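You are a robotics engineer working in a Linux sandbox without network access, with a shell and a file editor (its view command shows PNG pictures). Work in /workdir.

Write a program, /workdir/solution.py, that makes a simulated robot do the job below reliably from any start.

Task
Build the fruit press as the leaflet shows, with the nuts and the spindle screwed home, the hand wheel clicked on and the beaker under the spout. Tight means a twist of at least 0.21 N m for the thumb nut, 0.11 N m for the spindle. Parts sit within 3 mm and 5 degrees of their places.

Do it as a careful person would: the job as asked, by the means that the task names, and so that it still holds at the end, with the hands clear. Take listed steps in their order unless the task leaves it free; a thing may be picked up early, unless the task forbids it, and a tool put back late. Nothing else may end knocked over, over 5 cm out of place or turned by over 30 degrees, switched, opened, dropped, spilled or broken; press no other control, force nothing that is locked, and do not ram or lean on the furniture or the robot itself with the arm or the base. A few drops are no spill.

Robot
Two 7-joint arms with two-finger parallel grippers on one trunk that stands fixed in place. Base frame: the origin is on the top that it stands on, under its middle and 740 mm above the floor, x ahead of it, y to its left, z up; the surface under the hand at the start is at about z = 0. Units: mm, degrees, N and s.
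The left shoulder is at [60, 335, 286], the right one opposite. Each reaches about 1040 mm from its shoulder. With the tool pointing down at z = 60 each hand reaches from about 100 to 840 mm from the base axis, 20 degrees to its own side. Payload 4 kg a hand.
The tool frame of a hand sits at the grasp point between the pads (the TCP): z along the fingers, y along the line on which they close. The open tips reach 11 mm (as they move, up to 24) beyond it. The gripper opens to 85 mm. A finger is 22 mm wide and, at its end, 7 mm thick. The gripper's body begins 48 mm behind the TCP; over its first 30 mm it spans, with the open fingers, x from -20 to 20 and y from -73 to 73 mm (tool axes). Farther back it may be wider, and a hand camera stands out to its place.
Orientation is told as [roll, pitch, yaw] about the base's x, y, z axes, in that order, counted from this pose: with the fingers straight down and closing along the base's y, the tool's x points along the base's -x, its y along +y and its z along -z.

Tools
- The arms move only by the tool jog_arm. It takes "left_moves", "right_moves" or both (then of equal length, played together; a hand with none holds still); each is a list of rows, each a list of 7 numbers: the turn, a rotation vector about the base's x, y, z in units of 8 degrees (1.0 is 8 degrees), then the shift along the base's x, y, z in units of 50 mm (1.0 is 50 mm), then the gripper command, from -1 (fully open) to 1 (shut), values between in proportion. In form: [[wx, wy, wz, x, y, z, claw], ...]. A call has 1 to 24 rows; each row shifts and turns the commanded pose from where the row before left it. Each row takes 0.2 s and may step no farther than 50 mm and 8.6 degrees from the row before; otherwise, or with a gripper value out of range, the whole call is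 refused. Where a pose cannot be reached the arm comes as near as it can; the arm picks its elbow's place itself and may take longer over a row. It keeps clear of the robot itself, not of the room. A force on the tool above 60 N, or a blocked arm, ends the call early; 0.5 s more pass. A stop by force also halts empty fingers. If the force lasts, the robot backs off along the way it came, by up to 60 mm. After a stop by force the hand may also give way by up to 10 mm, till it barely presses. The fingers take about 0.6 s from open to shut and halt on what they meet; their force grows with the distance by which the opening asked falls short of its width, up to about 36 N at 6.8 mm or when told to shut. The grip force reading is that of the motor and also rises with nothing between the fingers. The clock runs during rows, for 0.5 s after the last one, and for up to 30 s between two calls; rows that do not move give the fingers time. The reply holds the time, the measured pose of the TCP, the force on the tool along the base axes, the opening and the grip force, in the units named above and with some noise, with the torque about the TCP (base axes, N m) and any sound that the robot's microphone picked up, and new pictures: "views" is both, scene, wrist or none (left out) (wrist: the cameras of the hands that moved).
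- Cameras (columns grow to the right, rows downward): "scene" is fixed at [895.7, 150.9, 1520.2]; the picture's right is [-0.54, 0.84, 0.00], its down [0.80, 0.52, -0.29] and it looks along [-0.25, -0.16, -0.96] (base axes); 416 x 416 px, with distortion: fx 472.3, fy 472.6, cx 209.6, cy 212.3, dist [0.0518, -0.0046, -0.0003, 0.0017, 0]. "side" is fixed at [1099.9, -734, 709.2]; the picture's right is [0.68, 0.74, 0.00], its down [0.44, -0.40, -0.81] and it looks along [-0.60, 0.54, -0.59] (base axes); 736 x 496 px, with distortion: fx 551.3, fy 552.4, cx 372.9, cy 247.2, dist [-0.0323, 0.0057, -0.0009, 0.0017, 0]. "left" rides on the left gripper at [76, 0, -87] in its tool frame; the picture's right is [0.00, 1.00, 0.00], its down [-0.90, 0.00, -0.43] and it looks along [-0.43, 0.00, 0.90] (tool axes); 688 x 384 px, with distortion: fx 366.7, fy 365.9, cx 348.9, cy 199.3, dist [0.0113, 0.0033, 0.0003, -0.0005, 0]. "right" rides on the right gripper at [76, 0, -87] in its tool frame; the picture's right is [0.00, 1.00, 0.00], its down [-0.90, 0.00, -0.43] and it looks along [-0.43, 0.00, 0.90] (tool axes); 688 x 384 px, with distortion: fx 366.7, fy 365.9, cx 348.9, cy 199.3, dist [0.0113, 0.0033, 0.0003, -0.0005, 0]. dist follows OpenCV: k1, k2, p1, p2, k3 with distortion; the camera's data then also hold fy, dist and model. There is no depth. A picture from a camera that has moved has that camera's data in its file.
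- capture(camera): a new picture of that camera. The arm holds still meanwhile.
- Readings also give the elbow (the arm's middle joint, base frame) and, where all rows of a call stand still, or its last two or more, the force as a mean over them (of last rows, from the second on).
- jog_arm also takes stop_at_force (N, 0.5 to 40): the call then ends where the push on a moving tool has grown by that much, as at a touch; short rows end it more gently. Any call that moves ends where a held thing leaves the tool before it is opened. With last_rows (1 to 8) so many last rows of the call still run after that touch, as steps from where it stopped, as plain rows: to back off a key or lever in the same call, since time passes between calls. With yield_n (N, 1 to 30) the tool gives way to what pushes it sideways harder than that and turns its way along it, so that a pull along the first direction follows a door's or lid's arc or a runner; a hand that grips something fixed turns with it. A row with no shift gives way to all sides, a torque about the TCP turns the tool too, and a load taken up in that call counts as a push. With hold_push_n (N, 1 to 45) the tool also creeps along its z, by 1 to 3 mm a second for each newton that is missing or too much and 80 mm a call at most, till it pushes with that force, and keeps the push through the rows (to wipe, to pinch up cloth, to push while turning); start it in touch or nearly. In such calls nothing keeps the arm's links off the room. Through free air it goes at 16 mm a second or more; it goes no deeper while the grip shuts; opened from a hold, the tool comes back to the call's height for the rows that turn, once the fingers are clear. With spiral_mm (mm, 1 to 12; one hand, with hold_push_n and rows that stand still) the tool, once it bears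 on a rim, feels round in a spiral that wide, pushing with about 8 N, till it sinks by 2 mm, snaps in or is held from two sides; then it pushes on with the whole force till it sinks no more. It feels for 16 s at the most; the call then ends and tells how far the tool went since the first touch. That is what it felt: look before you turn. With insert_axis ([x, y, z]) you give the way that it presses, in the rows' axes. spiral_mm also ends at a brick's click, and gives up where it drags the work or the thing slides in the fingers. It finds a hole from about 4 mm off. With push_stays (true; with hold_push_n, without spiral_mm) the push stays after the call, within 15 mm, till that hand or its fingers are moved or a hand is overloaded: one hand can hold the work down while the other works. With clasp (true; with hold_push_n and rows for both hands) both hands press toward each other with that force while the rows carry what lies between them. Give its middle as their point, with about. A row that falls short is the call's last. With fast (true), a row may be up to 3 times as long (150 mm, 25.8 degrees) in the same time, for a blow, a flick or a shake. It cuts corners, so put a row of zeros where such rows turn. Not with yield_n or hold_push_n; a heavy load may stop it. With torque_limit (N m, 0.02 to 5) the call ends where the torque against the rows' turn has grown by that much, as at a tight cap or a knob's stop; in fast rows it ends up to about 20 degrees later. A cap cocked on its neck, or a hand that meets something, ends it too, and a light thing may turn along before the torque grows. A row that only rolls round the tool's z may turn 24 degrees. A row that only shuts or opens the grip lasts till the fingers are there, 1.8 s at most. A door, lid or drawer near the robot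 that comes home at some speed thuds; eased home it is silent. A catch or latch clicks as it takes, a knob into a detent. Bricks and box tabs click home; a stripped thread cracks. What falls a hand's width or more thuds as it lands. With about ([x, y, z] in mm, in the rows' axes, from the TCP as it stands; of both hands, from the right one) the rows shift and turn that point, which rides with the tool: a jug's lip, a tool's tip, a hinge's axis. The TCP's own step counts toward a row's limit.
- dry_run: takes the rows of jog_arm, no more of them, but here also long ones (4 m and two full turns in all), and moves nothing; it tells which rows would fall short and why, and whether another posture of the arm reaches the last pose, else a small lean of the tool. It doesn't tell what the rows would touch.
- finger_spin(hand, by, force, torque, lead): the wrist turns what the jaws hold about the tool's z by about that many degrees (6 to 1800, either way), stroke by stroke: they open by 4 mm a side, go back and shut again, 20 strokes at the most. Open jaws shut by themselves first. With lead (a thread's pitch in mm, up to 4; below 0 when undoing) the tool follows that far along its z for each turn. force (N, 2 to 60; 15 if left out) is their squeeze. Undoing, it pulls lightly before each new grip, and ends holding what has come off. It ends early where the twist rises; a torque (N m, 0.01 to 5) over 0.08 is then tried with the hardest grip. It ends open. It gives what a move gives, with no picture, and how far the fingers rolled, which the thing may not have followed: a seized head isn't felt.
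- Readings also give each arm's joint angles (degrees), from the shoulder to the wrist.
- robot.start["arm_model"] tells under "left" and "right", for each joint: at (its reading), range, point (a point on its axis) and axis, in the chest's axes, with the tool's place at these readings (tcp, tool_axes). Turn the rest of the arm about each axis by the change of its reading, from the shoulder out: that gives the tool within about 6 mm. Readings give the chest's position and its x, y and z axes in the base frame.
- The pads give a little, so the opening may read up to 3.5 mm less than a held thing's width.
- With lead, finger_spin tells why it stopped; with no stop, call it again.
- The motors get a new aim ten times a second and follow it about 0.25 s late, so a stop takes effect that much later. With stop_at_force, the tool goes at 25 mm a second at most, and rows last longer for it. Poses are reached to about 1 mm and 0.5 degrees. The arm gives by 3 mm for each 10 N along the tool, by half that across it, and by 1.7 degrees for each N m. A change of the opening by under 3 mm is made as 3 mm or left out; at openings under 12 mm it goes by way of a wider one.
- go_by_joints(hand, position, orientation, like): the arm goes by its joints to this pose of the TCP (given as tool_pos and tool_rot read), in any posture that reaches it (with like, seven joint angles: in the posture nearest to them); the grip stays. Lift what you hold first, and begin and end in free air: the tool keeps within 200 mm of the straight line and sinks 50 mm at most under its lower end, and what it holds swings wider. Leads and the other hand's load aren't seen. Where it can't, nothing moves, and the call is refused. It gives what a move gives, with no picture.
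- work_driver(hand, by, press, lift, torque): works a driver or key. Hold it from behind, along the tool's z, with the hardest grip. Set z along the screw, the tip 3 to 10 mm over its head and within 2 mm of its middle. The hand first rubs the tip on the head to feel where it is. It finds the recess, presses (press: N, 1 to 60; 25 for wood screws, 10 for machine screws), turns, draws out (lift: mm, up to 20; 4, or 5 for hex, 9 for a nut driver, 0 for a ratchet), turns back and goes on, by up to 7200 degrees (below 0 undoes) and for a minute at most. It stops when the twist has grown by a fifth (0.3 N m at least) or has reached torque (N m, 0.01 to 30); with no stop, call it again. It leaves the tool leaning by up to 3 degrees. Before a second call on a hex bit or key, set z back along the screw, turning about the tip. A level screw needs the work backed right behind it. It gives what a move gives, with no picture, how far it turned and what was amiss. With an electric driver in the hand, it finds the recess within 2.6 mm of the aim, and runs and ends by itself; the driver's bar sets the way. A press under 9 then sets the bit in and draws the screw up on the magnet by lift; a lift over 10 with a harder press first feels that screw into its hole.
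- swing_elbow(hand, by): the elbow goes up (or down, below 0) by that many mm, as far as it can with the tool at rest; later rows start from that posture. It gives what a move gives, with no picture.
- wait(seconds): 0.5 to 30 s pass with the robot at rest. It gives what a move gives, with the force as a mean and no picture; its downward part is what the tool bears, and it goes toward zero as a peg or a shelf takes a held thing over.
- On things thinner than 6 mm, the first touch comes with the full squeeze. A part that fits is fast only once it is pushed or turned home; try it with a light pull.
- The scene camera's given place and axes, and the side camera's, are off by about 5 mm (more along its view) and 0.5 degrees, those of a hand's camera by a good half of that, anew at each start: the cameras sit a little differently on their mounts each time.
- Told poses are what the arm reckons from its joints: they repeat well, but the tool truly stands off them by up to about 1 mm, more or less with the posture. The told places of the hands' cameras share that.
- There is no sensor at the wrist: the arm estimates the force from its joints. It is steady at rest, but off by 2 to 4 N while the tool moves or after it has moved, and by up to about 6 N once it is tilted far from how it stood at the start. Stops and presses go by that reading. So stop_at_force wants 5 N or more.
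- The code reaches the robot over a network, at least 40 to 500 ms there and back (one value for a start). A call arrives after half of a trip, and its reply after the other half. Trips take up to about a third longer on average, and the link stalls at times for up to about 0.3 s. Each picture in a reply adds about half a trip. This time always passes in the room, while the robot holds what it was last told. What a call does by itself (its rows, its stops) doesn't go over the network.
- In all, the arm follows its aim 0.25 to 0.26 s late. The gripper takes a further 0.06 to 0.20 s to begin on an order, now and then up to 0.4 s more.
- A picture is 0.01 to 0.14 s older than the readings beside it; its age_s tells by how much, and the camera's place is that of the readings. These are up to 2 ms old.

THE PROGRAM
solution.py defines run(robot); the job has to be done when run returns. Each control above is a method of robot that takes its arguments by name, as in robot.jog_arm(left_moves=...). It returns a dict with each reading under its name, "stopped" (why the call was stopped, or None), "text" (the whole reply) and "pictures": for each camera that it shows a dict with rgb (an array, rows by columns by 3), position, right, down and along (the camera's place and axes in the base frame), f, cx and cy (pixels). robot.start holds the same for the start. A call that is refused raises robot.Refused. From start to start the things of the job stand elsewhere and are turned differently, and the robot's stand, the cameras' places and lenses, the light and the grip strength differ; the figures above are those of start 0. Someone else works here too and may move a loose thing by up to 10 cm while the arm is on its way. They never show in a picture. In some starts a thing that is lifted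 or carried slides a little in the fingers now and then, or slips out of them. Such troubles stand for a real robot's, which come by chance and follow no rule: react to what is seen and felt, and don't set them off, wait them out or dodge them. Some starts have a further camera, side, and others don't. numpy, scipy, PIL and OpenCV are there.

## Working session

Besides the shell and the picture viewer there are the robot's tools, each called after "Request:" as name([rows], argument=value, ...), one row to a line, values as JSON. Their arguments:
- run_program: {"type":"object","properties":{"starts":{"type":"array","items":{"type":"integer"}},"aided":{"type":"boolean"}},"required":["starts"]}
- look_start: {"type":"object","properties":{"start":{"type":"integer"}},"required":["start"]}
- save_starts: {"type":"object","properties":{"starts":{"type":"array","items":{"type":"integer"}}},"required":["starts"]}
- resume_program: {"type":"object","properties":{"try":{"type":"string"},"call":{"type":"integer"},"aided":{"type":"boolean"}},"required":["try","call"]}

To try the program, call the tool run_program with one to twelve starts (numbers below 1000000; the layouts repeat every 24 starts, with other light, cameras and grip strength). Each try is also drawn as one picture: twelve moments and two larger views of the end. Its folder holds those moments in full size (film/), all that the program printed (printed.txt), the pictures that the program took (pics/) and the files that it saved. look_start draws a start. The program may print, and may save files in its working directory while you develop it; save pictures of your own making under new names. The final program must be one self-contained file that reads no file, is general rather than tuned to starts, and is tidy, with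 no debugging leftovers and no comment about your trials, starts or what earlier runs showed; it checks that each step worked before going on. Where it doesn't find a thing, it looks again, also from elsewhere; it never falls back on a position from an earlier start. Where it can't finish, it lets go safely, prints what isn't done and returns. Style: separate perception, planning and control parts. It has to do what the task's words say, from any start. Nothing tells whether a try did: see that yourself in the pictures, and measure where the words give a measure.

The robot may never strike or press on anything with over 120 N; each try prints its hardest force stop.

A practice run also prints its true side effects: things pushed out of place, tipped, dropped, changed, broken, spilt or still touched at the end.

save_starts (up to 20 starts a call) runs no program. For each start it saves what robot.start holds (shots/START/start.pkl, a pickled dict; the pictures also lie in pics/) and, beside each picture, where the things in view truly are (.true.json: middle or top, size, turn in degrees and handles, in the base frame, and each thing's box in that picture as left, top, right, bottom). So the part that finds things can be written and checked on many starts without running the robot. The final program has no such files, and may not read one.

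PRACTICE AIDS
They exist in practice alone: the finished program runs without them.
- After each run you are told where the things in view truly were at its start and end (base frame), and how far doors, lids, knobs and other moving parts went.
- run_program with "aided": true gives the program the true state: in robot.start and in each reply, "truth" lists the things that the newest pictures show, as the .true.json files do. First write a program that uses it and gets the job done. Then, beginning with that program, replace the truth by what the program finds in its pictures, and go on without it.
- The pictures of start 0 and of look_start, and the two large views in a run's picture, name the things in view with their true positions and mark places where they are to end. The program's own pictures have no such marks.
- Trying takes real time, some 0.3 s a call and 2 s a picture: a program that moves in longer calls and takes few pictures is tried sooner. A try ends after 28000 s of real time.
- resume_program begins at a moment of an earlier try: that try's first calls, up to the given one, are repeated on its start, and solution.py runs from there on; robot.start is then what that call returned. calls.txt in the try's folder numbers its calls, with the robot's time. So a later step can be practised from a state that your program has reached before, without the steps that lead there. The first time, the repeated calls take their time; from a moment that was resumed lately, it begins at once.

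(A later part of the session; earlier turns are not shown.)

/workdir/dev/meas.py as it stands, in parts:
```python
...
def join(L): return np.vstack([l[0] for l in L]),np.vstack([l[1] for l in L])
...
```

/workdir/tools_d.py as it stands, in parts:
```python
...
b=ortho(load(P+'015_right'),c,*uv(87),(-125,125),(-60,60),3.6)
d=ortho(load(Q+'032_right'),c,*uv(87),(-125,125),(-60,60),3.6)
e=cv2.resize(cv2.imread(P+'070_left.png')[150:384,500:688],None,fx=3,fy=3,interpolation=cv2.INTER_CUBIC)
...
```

View /workdir/tmp/z.png

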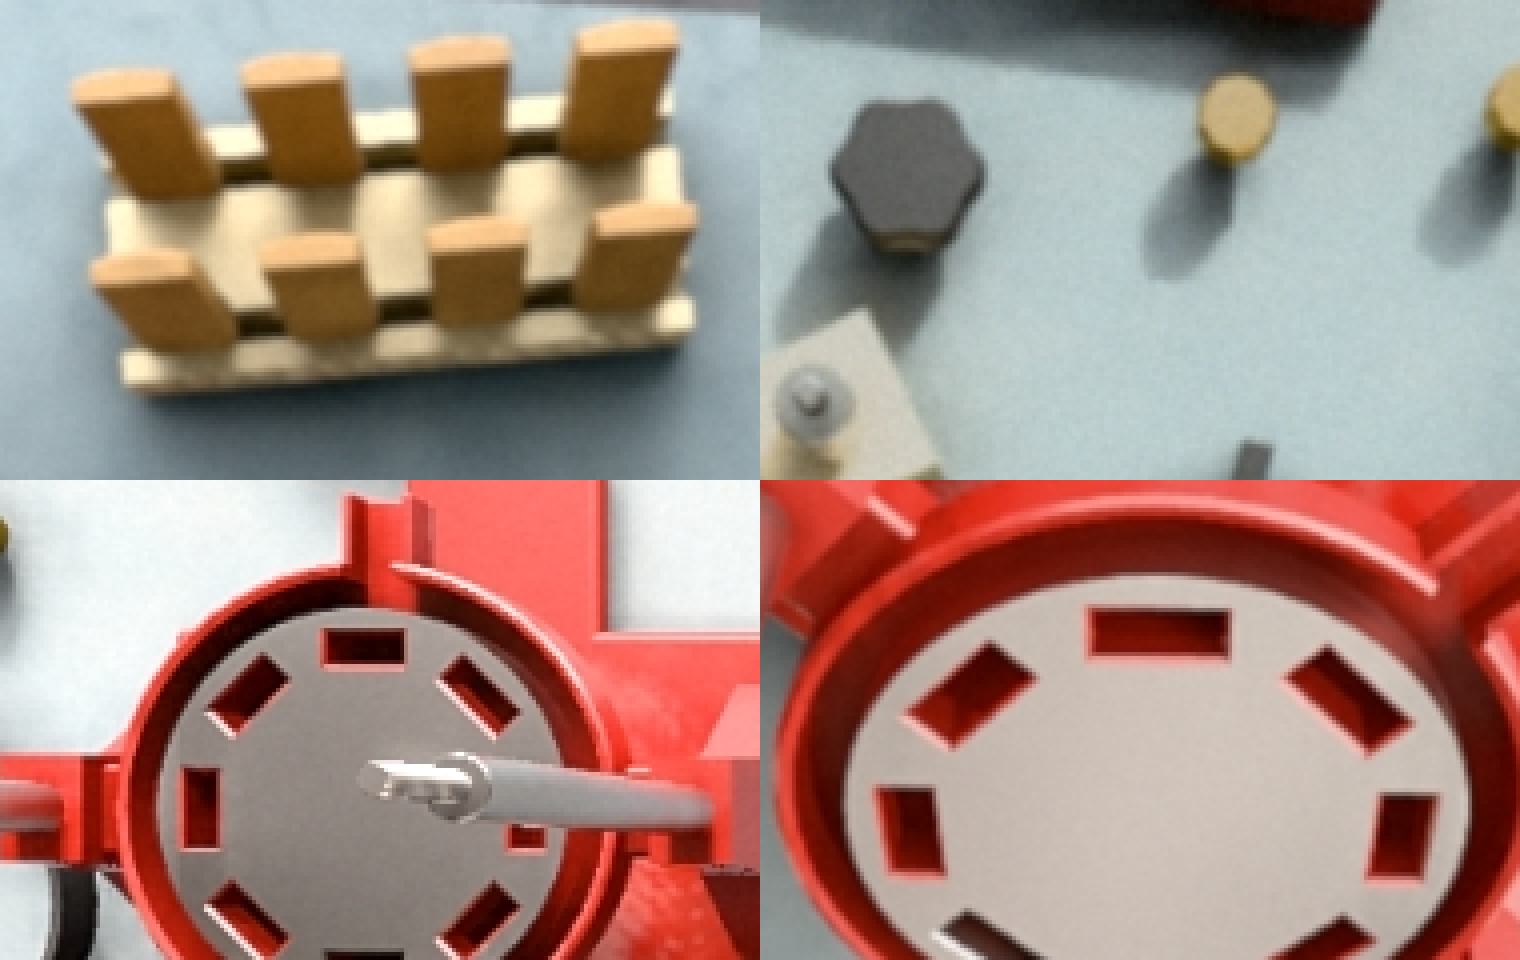

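View /workdir/tmp/m1.png

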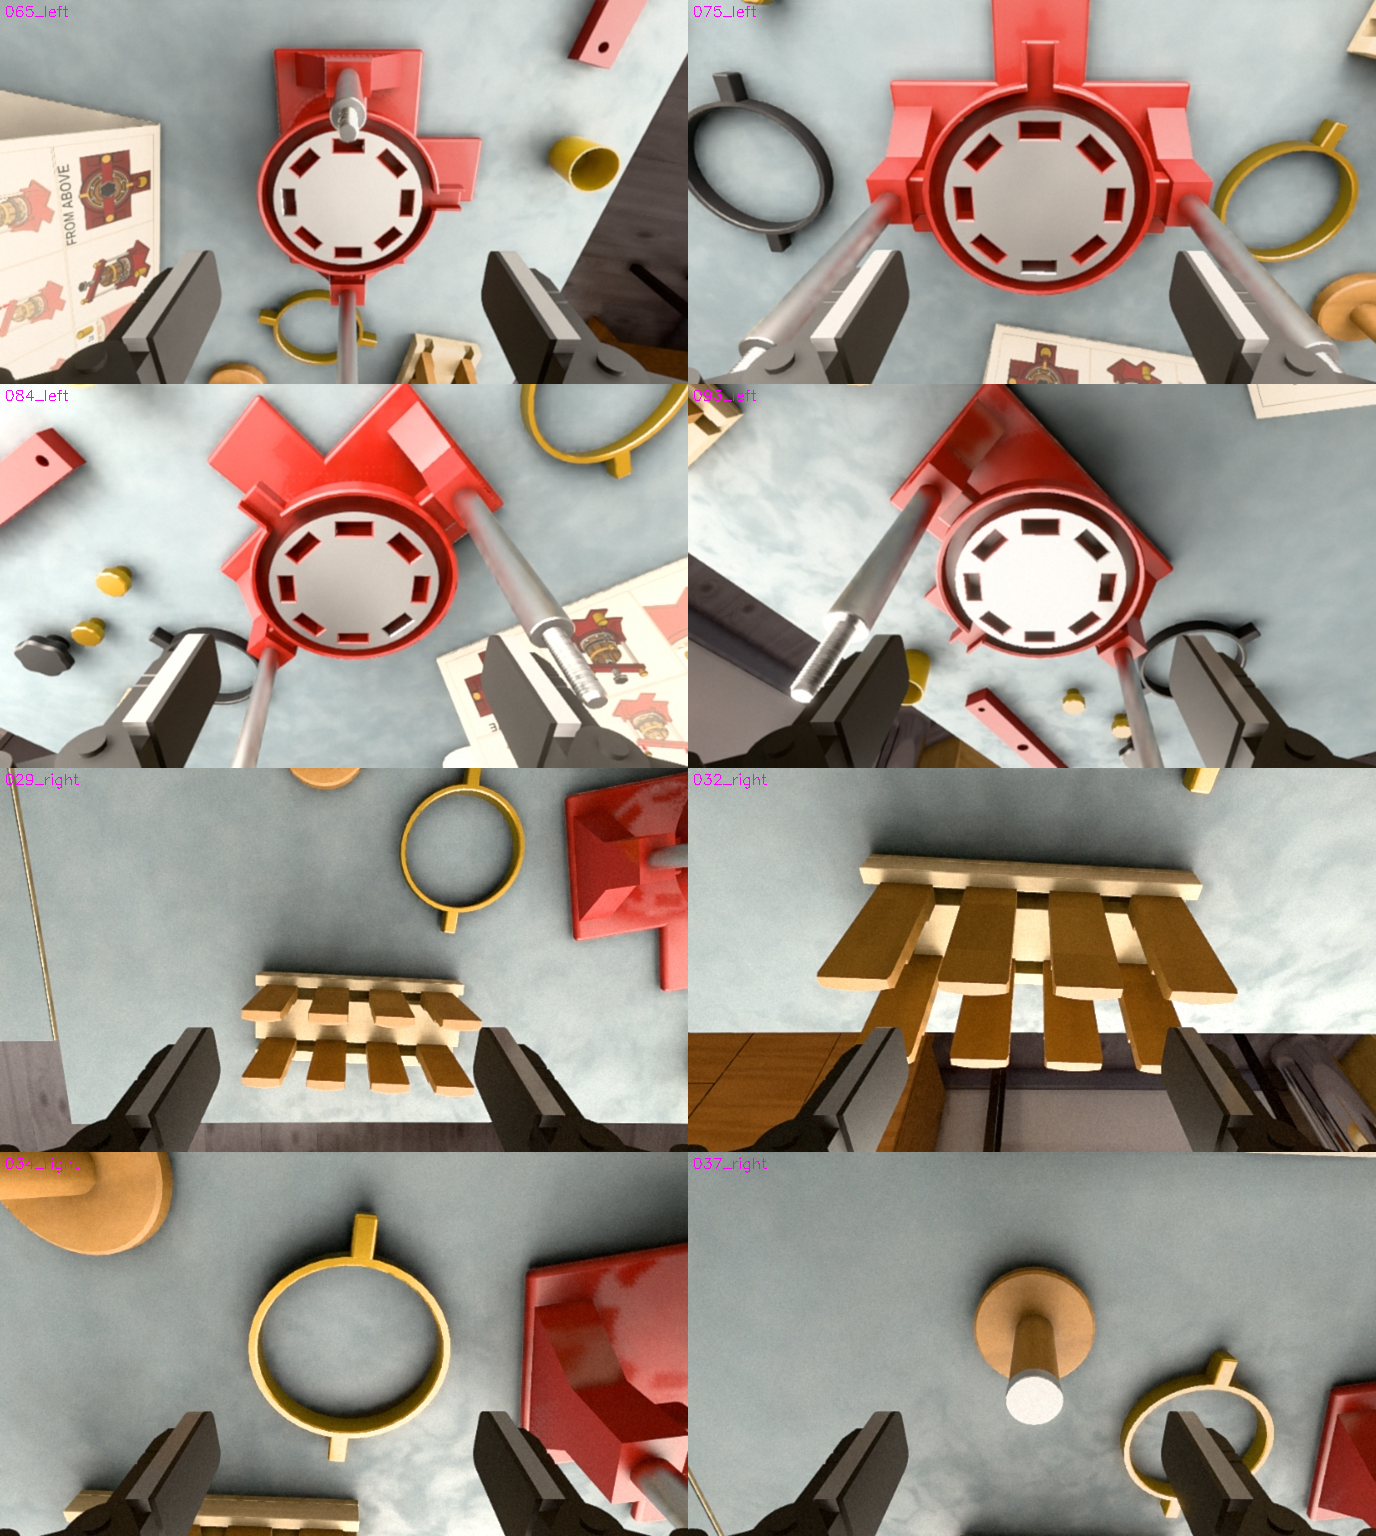

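```bash
mkdir -p /workdir/dev/src && cd /workdir/dev && cat > src/10_geometry.py <<'E'
"""Builds the fruit press that the leaflet shows.

The file has six parts: geometry, the kit, perception, planning, control and the job.
Lengths are in mm, angles in degrees and forces in N. A pose is a 4 x 4 matrix.
"""
from dataclasses import dataclass
from functools import cached_property, lru_cache
from itertools import product

import cv2
import numpy as np
from scipy.optimize import least_squares
from scipy.spatial import ConvexHull
from scipy.spatial.transform import Rotation


# ======================================================================================
# Geometry
# ======================================================================================

inverse = np.linalg.inv
norm = np.linalg.norm


def shift(x=0.0, y=0.0, z=0.0):
    pose = np.eye(4)
    pose[:3, 3] = x, y, z
    return pose


def turn(x=0.0, y=0.0, z=0.0):
    """The pose that turns by a rotation vector."""
    pose = np.eye(4)
    pose[:3, :3] = Rotation.from_rotvec([x, y, z], degrees=True).as_matrix()
    return pose


def nudge(amounts):
    """The pose made of three shifts and a rotation vector."""
    return shift(*amounts[:3]) @ turn(*amounts[3:])


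def moved(pose, points):
    return np.asarray(points) @ pose[:3, :3].T + pose[:3, 3]


def step_between(start, end):
    """The shift and the rotation vector, in the outer axes, that lead from one pose to another."""
    rotation = Rotation.from_matrix(end[:3, :3] @ start[:3, :3].T)
    return end[:3, 3] - start[:3, 3], rotation.as_rotvec(degrees=True)


def blend(start, end, share):
    offset, rotation = step_between(start, end)
    pose = turn(*rotation * share) @ start
    pose[:3, 3] = start[:3, 3] + offset * share
    return pose


def bearing(vector):
    return np.degrees(np.arctan2(vector[1], vector[0]))


def heading(pose):
    return bearing(pose[:3, 0])


def angle_between(a, b):
    return np.degrees(np.arctan2(norm(np.cross(a, b)), np.dot(a, b)))


def wrapped(angle, period=360.0):
    return (angle + period / 2) % period - period / 2


def unit(vectors):
    return vectors / np.maximum(norm(vectors, axis=-1, keepdims=True), 1e-9)


def ramp(values, zero, one):
    return np.clip((values - zero) / (one - zero), 0.0, 1.0)


def disc(radius, x=0.0, y=0.0, sides=24):
    angles = (np.arange(sides) + 0.5) * 2 * np.pi / sides
    corner = radius * 3 / (2 + np.cos(np.pi / sides))
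    return np.c_[x + corner * np.cos(angles), y + corner * np.sin(angles)]


def oblong(x0, x1, y0, y1):
    return np.array([[x0, y0], [x1, y0], [x1, y1], [x0, y1]], float)


def spun(outline, angle):
    return outline @ turn(z=angle)[:2, :2].T


def along_lines(starts, ends, step):
    """Evenly spaced points on straight lines, with the direction and the length each stands for."""
    lengths = norm(ends - starts, axis=1)
    counts = np.maximum(np.round(lengths / step), 1).astype(int)
    line = np.repeat(np.arange(len(starts)), counts)
    share = np.concatenate([(np.arange(n) + 0.5) / n for n in counts])
    spans = (ends - starts)[line]
    return starts[line] + spans * share[:, None], unit(spans), (lengths / counts)[line]


class Solid:
    """A convex body lofted through (outline, height) levels, less the holes cut into it."""

    def __init__(self, material, *levels, holes=()):
        self.material = material
        self.holes = holes
        self.rings = np.array([np.c_[outline, np.full(len(outline), z)] for outline, z in levels])
        corners = self.rings.reshape(-1, 3)
        planes = np.unique(ConvexHull(corners).equations.round(5), axis=0)
        self.normals, self.offsets = planes[:, :3], planes[:, 3]
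        self.middle = (corners.min(0) + corners.max(0)) / 2
        self.radius = norm(corners - self.middle, axis=1).max()

    def distance(self, points):
        """About how far points lie outside the body; negative inside."""
        distance = (points @ self.normals.T + self.offsets).max(1)
        for hole in self.holes:
            sides = np.abs(hole.normals[:, 2]) < 0.99
            heights = hole.rings[:, 0, 2]
            within = (points[:, 2] > heights.min() - 1e-3) & (points[:, 2] < heights.max() + 1e-3)
            room = -(points @ hole.normals[sides].T + hole.offsets[sides]).max(1)
            distance = np.where(within, np.maximum(distance, room), distance)
        return distance

    def _span(self, origin, directions):
        rates = directions @ self.normals.T
        rates[np.abs(rates) < 1e-9] = 1e-9
        depths = -(self.normals @ origin + self.offsets) / rates
        entries, exits = np.where(rates < 0, depths, -np.inf), np.where(rates > 0, depths, np.inf)
        return (entries.max(1), exits.min(1),
                self.normals[entries.argmax(1)], self.normals[exits.argmin(1)])

    def cast(self, origin, directions):
        """How far along each ray the body begins (infinite for a miss), and its normal there."""
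        depth, end, normal, _ = self._span(origin, directions)
        for hole in self.holes:
            enter, leave, _, wall = hole._span(origin, directions)
            through = (enter < depth + 1e-2) & (leave > depth)
            depth = np.where(through, leave, depth)
            normal = np.where(through[:, None], -wall, normal)
        return np.where((depth < end - 1e-2) & (depth > 0), depth, np.inf), normal

    def lines(self):
        """Starts and ends of the edges of the body and of its holes."""
        starts = [self.rings.reshape(-1, 3), self.rings[:-1].reshape(-1, 3)]
        ends = [np.roll(self.rings, -1, axis=1).reshape(-1, 3), self.rings[1:].reshape(-1, 3)]
        for hole in self.holes:
            first, last = hole.lines()
            starts.append(first)
            ends.append(last)
        return np.vstack(starts), np.vstack(ends)

    def skin(self, step):
        """Points all over the surface."""
        rings = [along_lines(ring, np.roll(ring, -1, axis=0), step)[0] for ring in self.rings]
        for lower, upper in zip(self.rings, self.rings[1:]):
            count = int(np.ceil((upper[0, 2] - lower[0, 2]) / step))
            for share in np.arange(1, count) / count:
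                ring = lower + (upper - lower) * share
                rings.append(along_lines(ring, np.roll(ring, -1, axis=0), step)[0])
        for ring in self.rings[[0, -1]]:
            xs, ys = (np.arange(low + step / 2, high, step)
                      for low, high in zip(ring.min(0)[:2], ring.max(0)[:2]))
            rings.append(np.array([[x, y, ring[0, 2]] for x in xs for y in ys]).reshape(-1, 3))
        points = np.vstack(rings + [hole.skin(step) for hole in self.holes])
        return points[np.abs(self.distance(points)) < 0.01]


def prism(material, outline, bottom, top, holes=()):
    return Solid(material, (outline, bottom), (outline, top), holes=holes)


def bore(outline, bottom, top):
    return prism(None, outline, bottom, top)


class Shape:
    """The solids that make up one rigid thing."""

    def __init__(self, *solids):
        self.solids = solids

    def distance(self, points):
        return np.min([solid.distance(points) for solid in self.solids], axis=0)

    @cached_property
    def edges(self):
        starts, ends = (np.vstack(part) for part in zip(*(s.lines() for s in self.solids)))
        return along_lines(starts, ends, 2.5)

    @cached_property
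    def skin(self):
        points = np.vstack([solid.skin(4.0) for solid in self.solids])
        return points[self.distance(points) > -0.01]

    @cached_property
    def corners(self):
        points = np.vstack([solid.rings.reshape(-1, 3) for solid in self.solids])
        return points[ConvexHull(points).vertices]

    @cached_property
    def middle(self):
        return (self.corners.min(0) + self.corners.max(0)) / 2

    @cached_property
    def radius(self):
        return norm(self.corners - self.middle, axis=1).max()


@dataclass(eq=False)
class Thing:
    name: str
    shape: Shape
    pose: np.ndarray

    @property
    def middle(self):
        return moved(self.pose, self.shape.middle)

    def at(self, pose):
        return Thing(self.name, self.shape, pose)
E
cat > src/20_kit.py <<'E'
# ======================================================================================
# The kit: the shapes of the parts and of the hand, and where the leaflet puts each part.
# A part's frame lies in the middle of its underside, z up. The base's x points to the spout.
# ======================================================================================

PLATE_TOP, SLOT_RADIUS, TENON = 90.0, 51.0, 12.0
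ROD_OFFSET, ROD_TOP, STUD_TOP, BEAM_TOP = 102.0, 215.0, 245.0, 235.0
TONGUE_TOP = 10.0


def base_shape():
    slots = [bore(spun(oblong(44.5, 57.5, -13.5, 13.5), 45 * k), 88, PLATE_TOP) for k in range(8)]
    solids = [
        prism("red", oblong(-70, 70, -120, 120), 0, TONGUE_TOP),
        prism("red", oblong(70, 137, -36, 36), 0, TONGUE_TOP),
        prism("red", disc(78, sides=48), 68, 90, holes=[bore(disc(74, sides=48), 74, 90)]),
        prism("red", oblong(76, 101, -10, 10), 67, 85, holes=[bore(oblong(70, 101, -7, 7), 72, 85)]),
        prism("red", disc(64.3, sides=48), 74, 88),
        prism("steel", disc(64.3, sides=48), 88, PLATE_TOP, holes=slots),
    ]
    for side in (-1, 1):
        y = side * ROD_OFFSET
        solids += [
            Solid("red", (oblong(-55, 55, y - 14, y + 14), 10), (oblong(-16, 16, y - 14, y + 14), 60)),
            prism("red", oblong(-16, 16, y - 14, y + 14), 60, 92),
            prism("red", oblong(-14, 14, side * 82 - 6, side * 82 + 6), 60, 80),
            prism("steel", disc(8, 0, y), 92, ROD_TOP),
            prism("steel", disc(4, 0, y, 16), ROD_TOP, STUD_TOP),
        ]
    return Shape(*solids)


def stave_shape():
    """A stave's round face looks along its x."""
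    def section(radius, bottom, top):
        ys = np.linspace(-16, 16, 9)
        arc = np.c_[np.sqrt(radius ** 2 - ys ** 2) - SLOT_RADIUS, ys]
        return prism("wood", np.vstack([arc, [[-8, 16], [-8, -16]]]), bottom, top)
    return Shape(prism("wood", oblong(-5, 5, -12, 12), 0, TENON),
                 section(59, TENON, 32), section(56, 32, 78), section(53, 78, 102))


def hoop_shape(material, radius):
    ring = prism(material, disc(radius, sides=48), 0, 16, [bore(disc(radius - 4.5, sides=48), 0, 16)])
    lug = oblong(radius - 1, radius + 21, -6, 6)
    return Shape(ring, prism(material, lug, 0, 16), prism(material, spun(lug, 180), 0, 16))


def wheel_shape():
    lobes = [prism("black", spun(disc(9, 20, 0, 16), 60 * k), 15, 30) for k in range(6)]
    return Shape(prism("black", disc(13), 0, 15), prism("black", disc(25.5), 15, 30), *lobes)


BASE = base_shape()
STAVE = stave_shape()
BLACK_HOOP = hoop_shape("black", 61)
BRASS_HOOP = hoop_shape("brass", 58)
PLUNGER = Shape(prism("wood", disc(41, sides=36), 0, 12), prism("wood", disc(13), 12, 97),
                prism("steel", disc(13), 97, 102))
BEAM = Shape(prism("red", oblong(-16, 16, -117, 117), 0, 20,
                   [bore(disc(8.5), 0, 20)] + [bore(disc(4.75, 0, y, 16), 0, 20) for y in (-102, 102)]))
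NUT = Shape(prism("brass", disc(8.5), 0, 12), prism("brass", disc(14.7), 12, 24))
SPINDLE = Shape(prism("steel", disc(8), 0, 43), prism("steel", disc(13.7), 43, 69),
                prism("steel", disc(5, sides=16), 69, 84))
WHEEL = wheel_shape()
BEAKER = Shape(Solid("brass", (disc(21), 0), (disc(23.25), 48),
                     holes=[Solid(None, (disc(19.5), 3), (disc(21.75), 48))]))
RACK = Shape(prism("pale", oblong(-45, 45, -105, 105), 0, 18,
                   [bore(oblong(x - 5.75, x + 5.75, -105, 105), 6, 18) for x in (-28, 28)]))
BLOCK = Shape(prism("pale", oblong(-30, 30, -30, 30), 0, 47, [bore(disc(8.5), 4, 47)]))

RACK_SEATS = [shift(x, y, 6) for x in (-28, 28) for y in (-78, -26, 26, 78)]
BLOCK_SEAT = shift(z=4)


def tip_reach(opening):
    """How far the finger tips reach beyond the tool's frame."""
    return 24.5 - 13.5 * (opening / 85) ** 2


@lru_cache(maxsize=None)
def hand_shape(opening):
    """The gripper with its camera and wrist, in the tool's frame."""
    half, tip = opening / 2, tip_reach(opening)
    solids = [
        prism("hand", oblong(-20, 20, -42, 42), -100, -48),
        prism("hand", disc(38, sides=12), -150, -100),
        prism("hand", oblong(-55, -20, -17, 17), -120, -80),
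        prism("hand", oblong(-45, 88, -50, 50), -215, -150),
        prism("hand", disc(48, sides=12), -350, -215),
        prism("camera", oblong(30, 96, -45, 45), -150, -79),
    ]
    for side in (-1, 1):
        def across(x, inner, outer):
            return oblong(-x, x, *sorted([side * inner, side * outer]))
        knuckle = max(62.0, half + 31)
        solids += [
            Solid("hand", (across(11, half, half + 13), tip - 38), (across(11, half, half + 7), tip)),
            Solid("hand", (across(20, 12, knuckle), -66), (across(20, half + 2, half + 33), tip - 46),
                  (across(14, half + 6, half + 15), tip - 32)),
            Solid("hand", (across(20, 12, 42), -82), (across(20, 12, knuckle), -66)),
        ]
    return Shape(*solids)
E
cat > src/30_perception.py <<'E'
# ======================================================================================
# Perception: things are found by their colours and then placed exactly by their edges.
# ======================================================================================

class View:
    """A picture, freed of distortion, and the pose of its camera (x right, y down, z along)."""

    def __init__(self, picture, mount=np.eye(4), hand=None):
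        self.lens = np.array([[picture["f"], 0, picture["cx"]],
                              [0, picture.get("fy", picture["f"]), picture["cy"]], [0, 0, 1.0]])
        rgb = np.asarray(picture["rgb"], np.float32)
        size = rgb.shape[1], rgb.shape[0]
        distortion = np.array(picture.get("dist", np.zeros(5)), float)
        maps = cv2.initUndistortRectifyMap(self.lens, distortion, None, self.lens, size, cv2.CV_32FC1)
        self.rgb = cv2.remap(rgb, *maps, cv2.INTER_CUBIC, borderMode=cv2.BORDER_REPLICATE).clip(0, 255)
        axes = np.array([picture["right"], picture["down"], picture["along"]], float).T
        self.told = shift(*picture["position"])
        self.told[:3, :3] = Rotation.from_matrix(axes).as_matrix()
        self.pose = self.told @ mount
        self.hand = hand

    def project(self, points, pose=None):
        local = moved(inverse(self.pose if pose is None else pose), points)
        return (local / np.maximum(local[:, 2:], 1.0) @ self.lens.T)[:, :2]

    def rays(self, pixels):
        local = np.c_[pixels, np.ones(len(pixels))] @ inverse(self.lens).T
        return unit(local) @ self.pose[:3, :3].T

    def shows(self, points, border=3):
        pixels = self.project(points)
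        ahead = (points - self.pose[:3, 3]) @ self.pose[:3, 2] > 20
        limit = np.array(self.rgb.shape[1::-1]) - 1 - border
        return ahead & (pixels >= border).all(1) & (pixels <= limit).all(1)

    def cast(self, things, pixels):
        """For each pixel: the distance to the first surface, its normal and its material."""
        origin, directions = self.pose[:3, 3], self.rays(pixels)
        depth = origin[2] / np.maximum(-directions[:, 2], 1e-3)
        normal = np.tile([0.0, 0.0, 1.0], (len(pixels), 1))
        material = np.full(len(pixels), "table", object)
        for thing in list(things) + ([self.hand] if self.hand else []):
            eye, local = moved(inverse(thing.pose), origin), directions @ thing.pose[:3, :3]
            for solid in thing.shape.solids:
                toward = solid.middle - eye
                near = np.flatnonzero(toward @ toward - (local @ toward) ** 2 < solid.radius ** 2)
                if len(near) and solid.material != "camera":
                    distance, facing = solid.cast(eye, local[near])
                    first = distance < depth[near]
                    hit = near[first]
                    depth[hit], material[hit] = distance[first], solid.material
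                    normal[hit] = facing[first] @ thing.pose[:3, :3].T
        return depth, normal, material
E
cat > build.py <<'E'
import glob,sys
parts=[open(f).read().rstrip('\n') for f in sorted(glob.glob('/workdir/dev/src/[0-9]*.py'))]
parts+=[open(f).read().rstrip('\n') for f in sys.argv[1:]]
open('/workdir/solution.py','w').write('\n\n\n'.join(parts)+'\n')
E
cat > lib.py <<'E'
import glob,json,pickle,sys,time,re,os
for _f in sorted(glob.glob('/workdir/dev/src/[0-9]*.py')): exec(compile(open(_f).read(),_f,'exec'))
np.set_printoptions(suppress=True,precision=2,linewidth=170)
def picture(f):
    f=f[:-4] if f.endswith('.png') else f
    p=json.load(open(f+'.json')); p['rgb']=cv2.imread(f+'.png')[...,::-1].copy(); return p
CAM_IN_TOOL=np.eye(4); CAM_IN_TOOL[:3,3]=76,0,-87; CAM_IN_TOOL[:3,:3]=np.array([[0,1,0],[-.9026,0,-.4305],[-.4305,0,.9026]]).T
def load(f,mount=np.eye(4),opening=85):
    v=View(picture(f),mount)
    if 'left' in f or 'right' in f: v.hand=Thing('hand',hand_shape(opening),v.told@inverse(CAM_IN_TOOL))
    return v
def truth(folder):
    T={}
    for f in glob.glob(folder+'/000_*.true.json'):
        d=json.load(open(f)); d=d if isinstance(d,list) else d.get('things',d)
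        for t in d: T[(t['name'],tuple(t['centre']))]=t
    return list(T.values())
def wire(v,things,scale=2,box=None):
    """picture with the outlines that ray casting predicts"""
    h,w=v.rgb.shape[:2]; x0,y0,x1,y1=box or (0,0,w,h)
    U,V=np.meshgrid(np.arange(x0*scale,x1*scale),np.arange(y0*scale,y1*scale))
    px=np.c_[(U.ravel()+.5)/scale-.5,(V.ravel()+.5)/scale-.5]
    out=[v.cast(things,px[i:i+100000]) for i in range(0,len(px),100000)]
    d,n,m=(np.concatenate(x) for x in zip(*out)); d=d.reshape(U.shape); n=n.reshape(*U.shape,3); m=m.reshape(U.shape)
    e=np.zeros(U.shape,bool)
    e[:,1:]|=(m[:,1:]!=m[:,:-1])|((n[:,1:]*n[:,:-1]).sum(2)<.88)|(np.abs(d[:,1:]-d[:,:-1])>5)
    e[1:]|=(m[1:]!=m[:-1])|((n[1:]*n[:-1]).sum(2)<.88)|(np.abs(d[1:]-d[:-1])>5)
    im=cv2.resize(v.rgb[y0:y1,x0:x1,::-1],None,fx=scale,fy=scale,interpolation=cv2.INTER_CUBIC).clip(0,255).astype(np.uint8)
    im[e&((U+V)%4<2)]=(0,255,0)
    return im
def hcat(ims):
    h=max(i.shape[0] for i in ims)
    return np.hstack([np.pad(i,((0,h-i.shape[0]),(0,4),(0,0))) for i in ims])
def vcat(ims):
    w=max(i.shape[1] for i in ims)
    return np.vstack([np.pad(i,((0,4),(0,w-i.shape[1]),(0,0))) for i in ims])
M21=nudge([-0.06,3.4,3.26,0.09,-0.25,0.11])
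P21=shift(504,252.07)@turn(z=9.5)
E
cat > t1.py <<'E'
from lib import *
base=Thing('base',BASE,P21)
P='/workdir/runs/004_start21/pics/'
t=time.time()
cv2.imwrite('/workdir/tmp/o.png',vcat([wire(load(P+f,M21),[base]) for f in ('075_left','084_left')]))
print(time.time()-t, len(BASE.skin),len(BASE.edges[0]))
E
python3 t1.py; cat ../shots/21/pics/000_scene.true.json | head -c 900; cat ../runs/004_start21/pics/075_left.json
```

```text
3.514073610305786 17524 7900
{"time_s": 0.0, "things": [{"name": "fruit press base", "centre": [532.0, 257.0, 123.0], "size": [240.0, 217.0, 245.0], "yaw": 100.0, "tilt": 0, "foot_top_z": [0.0, 245.0], "box": [201, 147, 279, 223]}, {"name": "stave", "centre": [697.0, -153.0, 57.0], "size": [32.0, 16.0, 102.0], "yaw": -93.0, "tilt": 0, "foot_top_z": [6.0, 108.0], "box": [124, 255, 138, 264]}, {"name": "stave", "centre": [700.0, -102.0, 57.0], "size": [32.0, 16.0, 102.0], "yaw": -93.0, "tilt": 0, "foot_top_z": [6.0, 108.0], "box": [140, 253, 154, 262]}, {"name": "stave", "centre": [703.0, -50.0, 57.0], "size": [32.0, 16.0, 102.0], "yaw": -93.0, "tilt": 0, "foot_top_z": [6.0, 108.0], "box": [157, 250, 170, 259]}, {"name": "stave", "centre": [705.0, 2.0, 57.0], "size": [32.0, 16.0, 102.0], "yaw": -93.0, "tilt": 0, "foot_top_z": [6.0, 108.0], "box": [173, 247, 185, 257]}, {"name": "stave", "centre": [641.0, -151.0, 57.0]{"position": [616.5, 271.8, 313.5], "right": [0.1737, -0.9848, -0.0018], "down": [-0.8886, -0.1575, 0.431], "along": [-0.4247, -0.0732, -0.9024], "f": 366.7, "cx": 348.9, "cy": 199.3, "fy": 365.9, "dist": [0.0113, 0.0033, 0.0003, -0.0005, 0], "model": "radial", "age_s": 0.04}
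```

View /workdir/tmp/o.png

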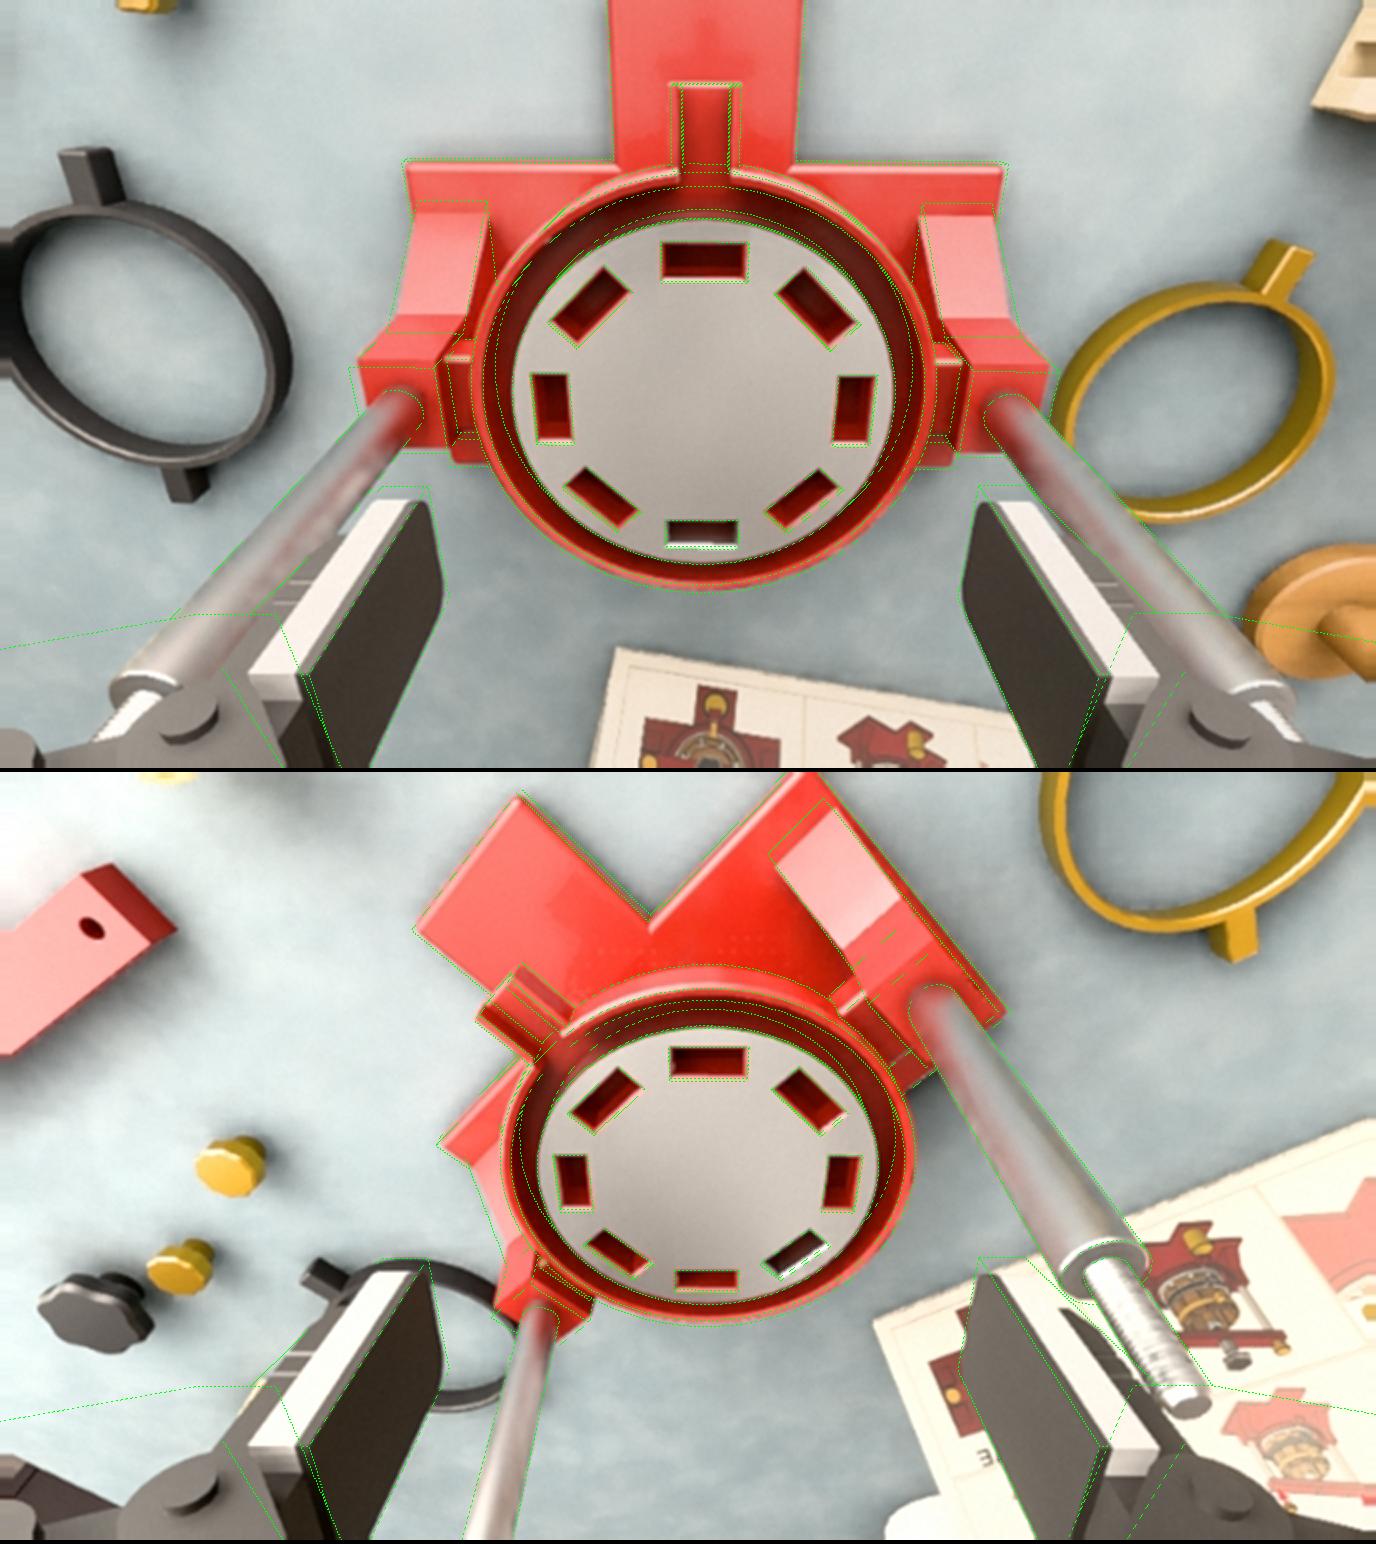

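```bash
cd /workdir/dev && cat >> lib.py <<'E'
def truth_things(items):
    out=[]
    for t in items:
        n,(x,y,z),a=t['name'],t['centre'],t.get('yaw',0) or 0
        if n=='fruit press base': out.append(Thing('base',BASE,shift(x,y)@turn(z=a-90)@shift(-28.5)))
        elif n=='stave': out.append(Thing('stave',STAVE,shift(x,y,z-51)@turn(z=a+90)))
        elif n=='cross beam': out.append(Thing('beam',BEAM,shift(x,y,z-10)@turn(z=a+90)))
        elif n=='black hoop': out.append(Thing(n,BLACK_HOOP,shift(x,y,z-8)@turn(z=a)))
        elif n=='brass hoop': out.append(Thing(n,BRASS_HOOP,shift(x,y,z-8)@turn(z=a)))
        elif n=='plunger': out.append(Thing(n,PLUNGER,shift(x,y,z-51)))
        elif n=='thumb nut': out.append(Thing('nut',NUT,shift(x,y,z-12)))
        elif n=='juice beaker': out.append(Thing('beaker',BEAKER,shift(x,y,z-24)))
    st=[t for t in out if t.name=='stave']
    if len(st)==8:
        c=np.mean([t.pose[:3,3] for t in st],0); out.append(Thing('rack',RACK,shift(c[0],c[1])@turn(z=heading(st[0].pose))))
    return out
E
cat > t2.py <<'E'
from lib import *
for t in truth('/workdir/shots/21/pics'):
    if t['name']!='stave': print(t['name'],t['centre'],t['size'],t['yaw'])
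files=[(s,f) for s in (1,2,4,21) for f in sorted(glob.glob(f'/workdir/runs/006_start{s}/pics/0[01][05]_[lr]*.png')) if '000' not in f]
files+=[(21,'/workdir/runs/003_start21/pics/'+f) for f in ('029_right','032_right','034_right','037_right','042_left','048_left','055_left')]+[(21,'/workdir/runs/004_start21/pics/'+f) for f in ('084_left','093_left')]
for s,f in files:
    v=load(f,M21 if s==21 and 'left' in f else np.eye(4)); T=truth_things(truth(f'/workdir/shots/{s}/pics'))
    U,V=np.meshgrid(np.arange(0,688,2),np.arange(0,384,2)); px=np.c_[U.ravel(),V.ravel()]
    d,n,m=v.cast(T,px); m=m.reshape(U.shape); rgb=v.rgb[::2,::2]+6
    a=(rgb[...,0]-rgb[...,1])/(rgb[...,0]+rgb[...,1]); b=(rgb[...,1]-rgb[...,2])/(rgb[...,1]+rgb[...,2]); L=rgb.mean(2)
    line=f[-26:-4].replace('/pics','')
    for mat in ('table','red','wood','brass','pale','black','steel'):
        k=cv2.erode((m==mat).astype(np.uint8),np.ones((3,3)))>0
        if k.sum()>15:
            q=lambda x,sc:'%d/%d/%d'%tuple(np.percentile(x[k],[15,50,85])*sc)
            line+=f' |{mat[:3]} a{q(a,100)} b{q(b,100)} L{q(L,1)}' if mat in('table','black','steel') else f' |{mat[:3]} a{q(a,100)} b{q(b,100)}'
    print(line)
E
python3 t2.py
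```

```text
fruit press base [532.0, 257.0, 123.0] [240.0, 217.0, 245.0] 100.0
black hoop [453.0, 497.0, 8.0] [122.0, 164.0, 16.0] 98.0
brass hoop [504.0, 26.0, 8.0] [116.0, 158.0, 16.0] 84.0
plunger [404.0, -104.0, 51.0] [83.0, 83.0, 102.0] 98.0
cross beam [716.0, 513.0, 10.0] [234.0, 32.0, 20.0] 85.0
juice beaker [731.0, 307.0, 24.0] [47.0, 45.0, 48.0] 91.0
thumb nut [603.0, 472.0, 12.0] [30.0, 30.0, 24.0] 95.0
thumb nut [577.0, 556.0, 12.0] [30.0, 30.0, 24.0] 87.0
6_start1/005_left |tab a-7/-6/0 b-4/-3/-3 L86/155/181 |red a24/44/72 b0/0/11 |woo a13/15/16 b29/32/37 |bra a6/9/11 b29/72/84 |pal a2/3/5 b7/8/13 |bla a-7/-6/-3 b-4/-3/-2 L69/113/135 |ste a-2/-1/-1 b-2/-1/-1 L124/180/193
_start1/010_right |tab a-6/-5/0 b-2/-1/0 L124/168/208 |red a29/51/70 b0/3/21 |woo a12/17/22 b21/39/57 |bra a4/10/14 b23/72/85 |pal a4/5/7 b10/11/16 |bla a-22/-9/-3 b-9/-5/-2 L16/29/74 |ste a-1/-1/0 b0/0/0 L125/197/238
6_start2/005_left |tab a-5/-4/4 b0/0/1 L59/189/205 |red a27/49/65 b1/9/29 |bra a3/8/16 b12/50/76 |bla a-4/-3/-2 b0/0/1 L117/157/185 |ste a0/0/5 b0/1/2 L113/125/131
_start2/010_right |tab a-4/-3/4 b0/0/3 L81/189/245 |red a34/48/66 b2/8/33 |woo a13/17/22 b23/37/56 |bra a7/12/18 b34/64/81 |pal a2/5/12 b5/10/27 |bla a-1/1/2 b0/2/6 L47/85/111 |ste a0/1/2 b1/2/3 L117/131/154
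6_start4/005_left |tab a-4/-3/2 b0/0/0 L126/214/251 |red a26/36/62 b2/3/24 |bra a5/10/16 b13/54/83 |pal a-2/-1/3 b0/2/9 |bla a-3/-3/-2 b0/0/0 L93/192/204 |ste a0/1/2 b1/1/2 L147/161/170
_start4/010_right |tab a-1/-1/2 b0/0/2 L144/225/250 |red a22/39/59 b1/4/21 |woo a15/20/25 b19/43/61 |bra a1/12/20 b4/53/78 |pal a4/8/17 b7/11/40 |bla a-3/0/8 b0/0/2 L17/38/148 |ste a3/3/12 b1/2/3 L118/140/156
_start21/005_left |tab a-2/-2/4 b0/0/1 L108/176/209 |red a20/40/63 b2/6/23 |bra a6/11/15 b11/70/86 |bla a-2/-1/0 b0/0/2 L120/153/170 |ste a1/2/2 b1/2/2 L155/212/220
start21/010_right |tab a-2/-1/3 b0/1/2 L149/201/233 |red a21/40/61 b3/6/29 |woo a11/17/23 b15/28/51 |bra a4/12/17 b12/71/86 |pal a4/7/10 b9/12/17 |bla a0/2/5 b1/3/7 L18/41/79 |ste a0/1/3 b1/2/3 L172/236/256
003_start21/029_r |tab a-2/-1/0 b0/1/2 L135/176/205 |red a33/50/61 b5/11/28 |woo a12/21/25 b18/49/67 |bra a-1/12/14 b1/43/63 |pal a5/8/11 b11/14/22 |ste a1/7/16 b2/3/5 L100/118/140
003_start21/032_r |tab a-2/-1/9 b1/1/5 L69/181/225 |woo a18/21/25 b42/58/70 |pal a4/9/12 b11/17/23
003_start21/034_r |tab a-2/-1/0 b1/1/2 L126/161/177 |red a28/44/65 b5/9/37 |woo a16/17/19 b26/30/43 |bra a0/11/14 b2/41/79 |pal a7/11/12 b13/21/27 |ste a6/18/39 b3/6/10 L69/93/112
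003_start21/037_r |tab a-2/-1/0 b0/1/2 L142/161/172 |red a33/55/63 b7/16/39 |woo a14/15/19 b19/23/44 |bra a0/9/13 b2/27/77 |ste a0/1/1 b1/1/2 L246/249/252
/003_start21/042_ |tab a-2/-2/-1 b0/0/1 L153/188/218 |red a25/40/59 b2/8/23 |woo a15/17/20 b24/31/45 |bra a5/11/13 b10/45/69 |pal a4/7/9 b8/13/18 |bla a-1/2/3 b1/2/7 L27/99/169 |ste a1/1/3 b2/2/2 L157/234/244
/003_start21/048_ |tab a-2/-2/0 b0/0/1 L163/209/230 |red a17/33/54 b1/4/10 |bra a3/3/10 b4/5/68 |bla a-2/0/2 b1/2/6 L18/70/166
/003_start21/055_ |tab a-1/0/4 b0/1/5 L105/203/226 |red a2/34/46 b0/7/17 |bra a3/10/11 b5/62/83 |bla a0/2/6 b2/7/12 L11/18/146
/004_start21/084_ |tab a-2/-2/0 b0/0/1 L173/205/244 |red a16/49/66 b2/9/31 |bra a1/10/13 b11/44/61 |bla a1/3/7 b1/2/4 L45/72/129 |ste a1/2/4 b2/2/3 L166/194/211
/004_start21/093_ |tab a-2/-1/0 b0/0/1 L114/178/229 |red a16/39/61 b3/11/35 |woo a14/21/22 b24/55/60 |bra a-1/10/13 b0/49/81 |pal a2/6/10 b6/11/19 |bla a-1/2/5 b1/4/9 L12/35/133 |ste a0/0/4 b0/1/3 L119/255/257
```

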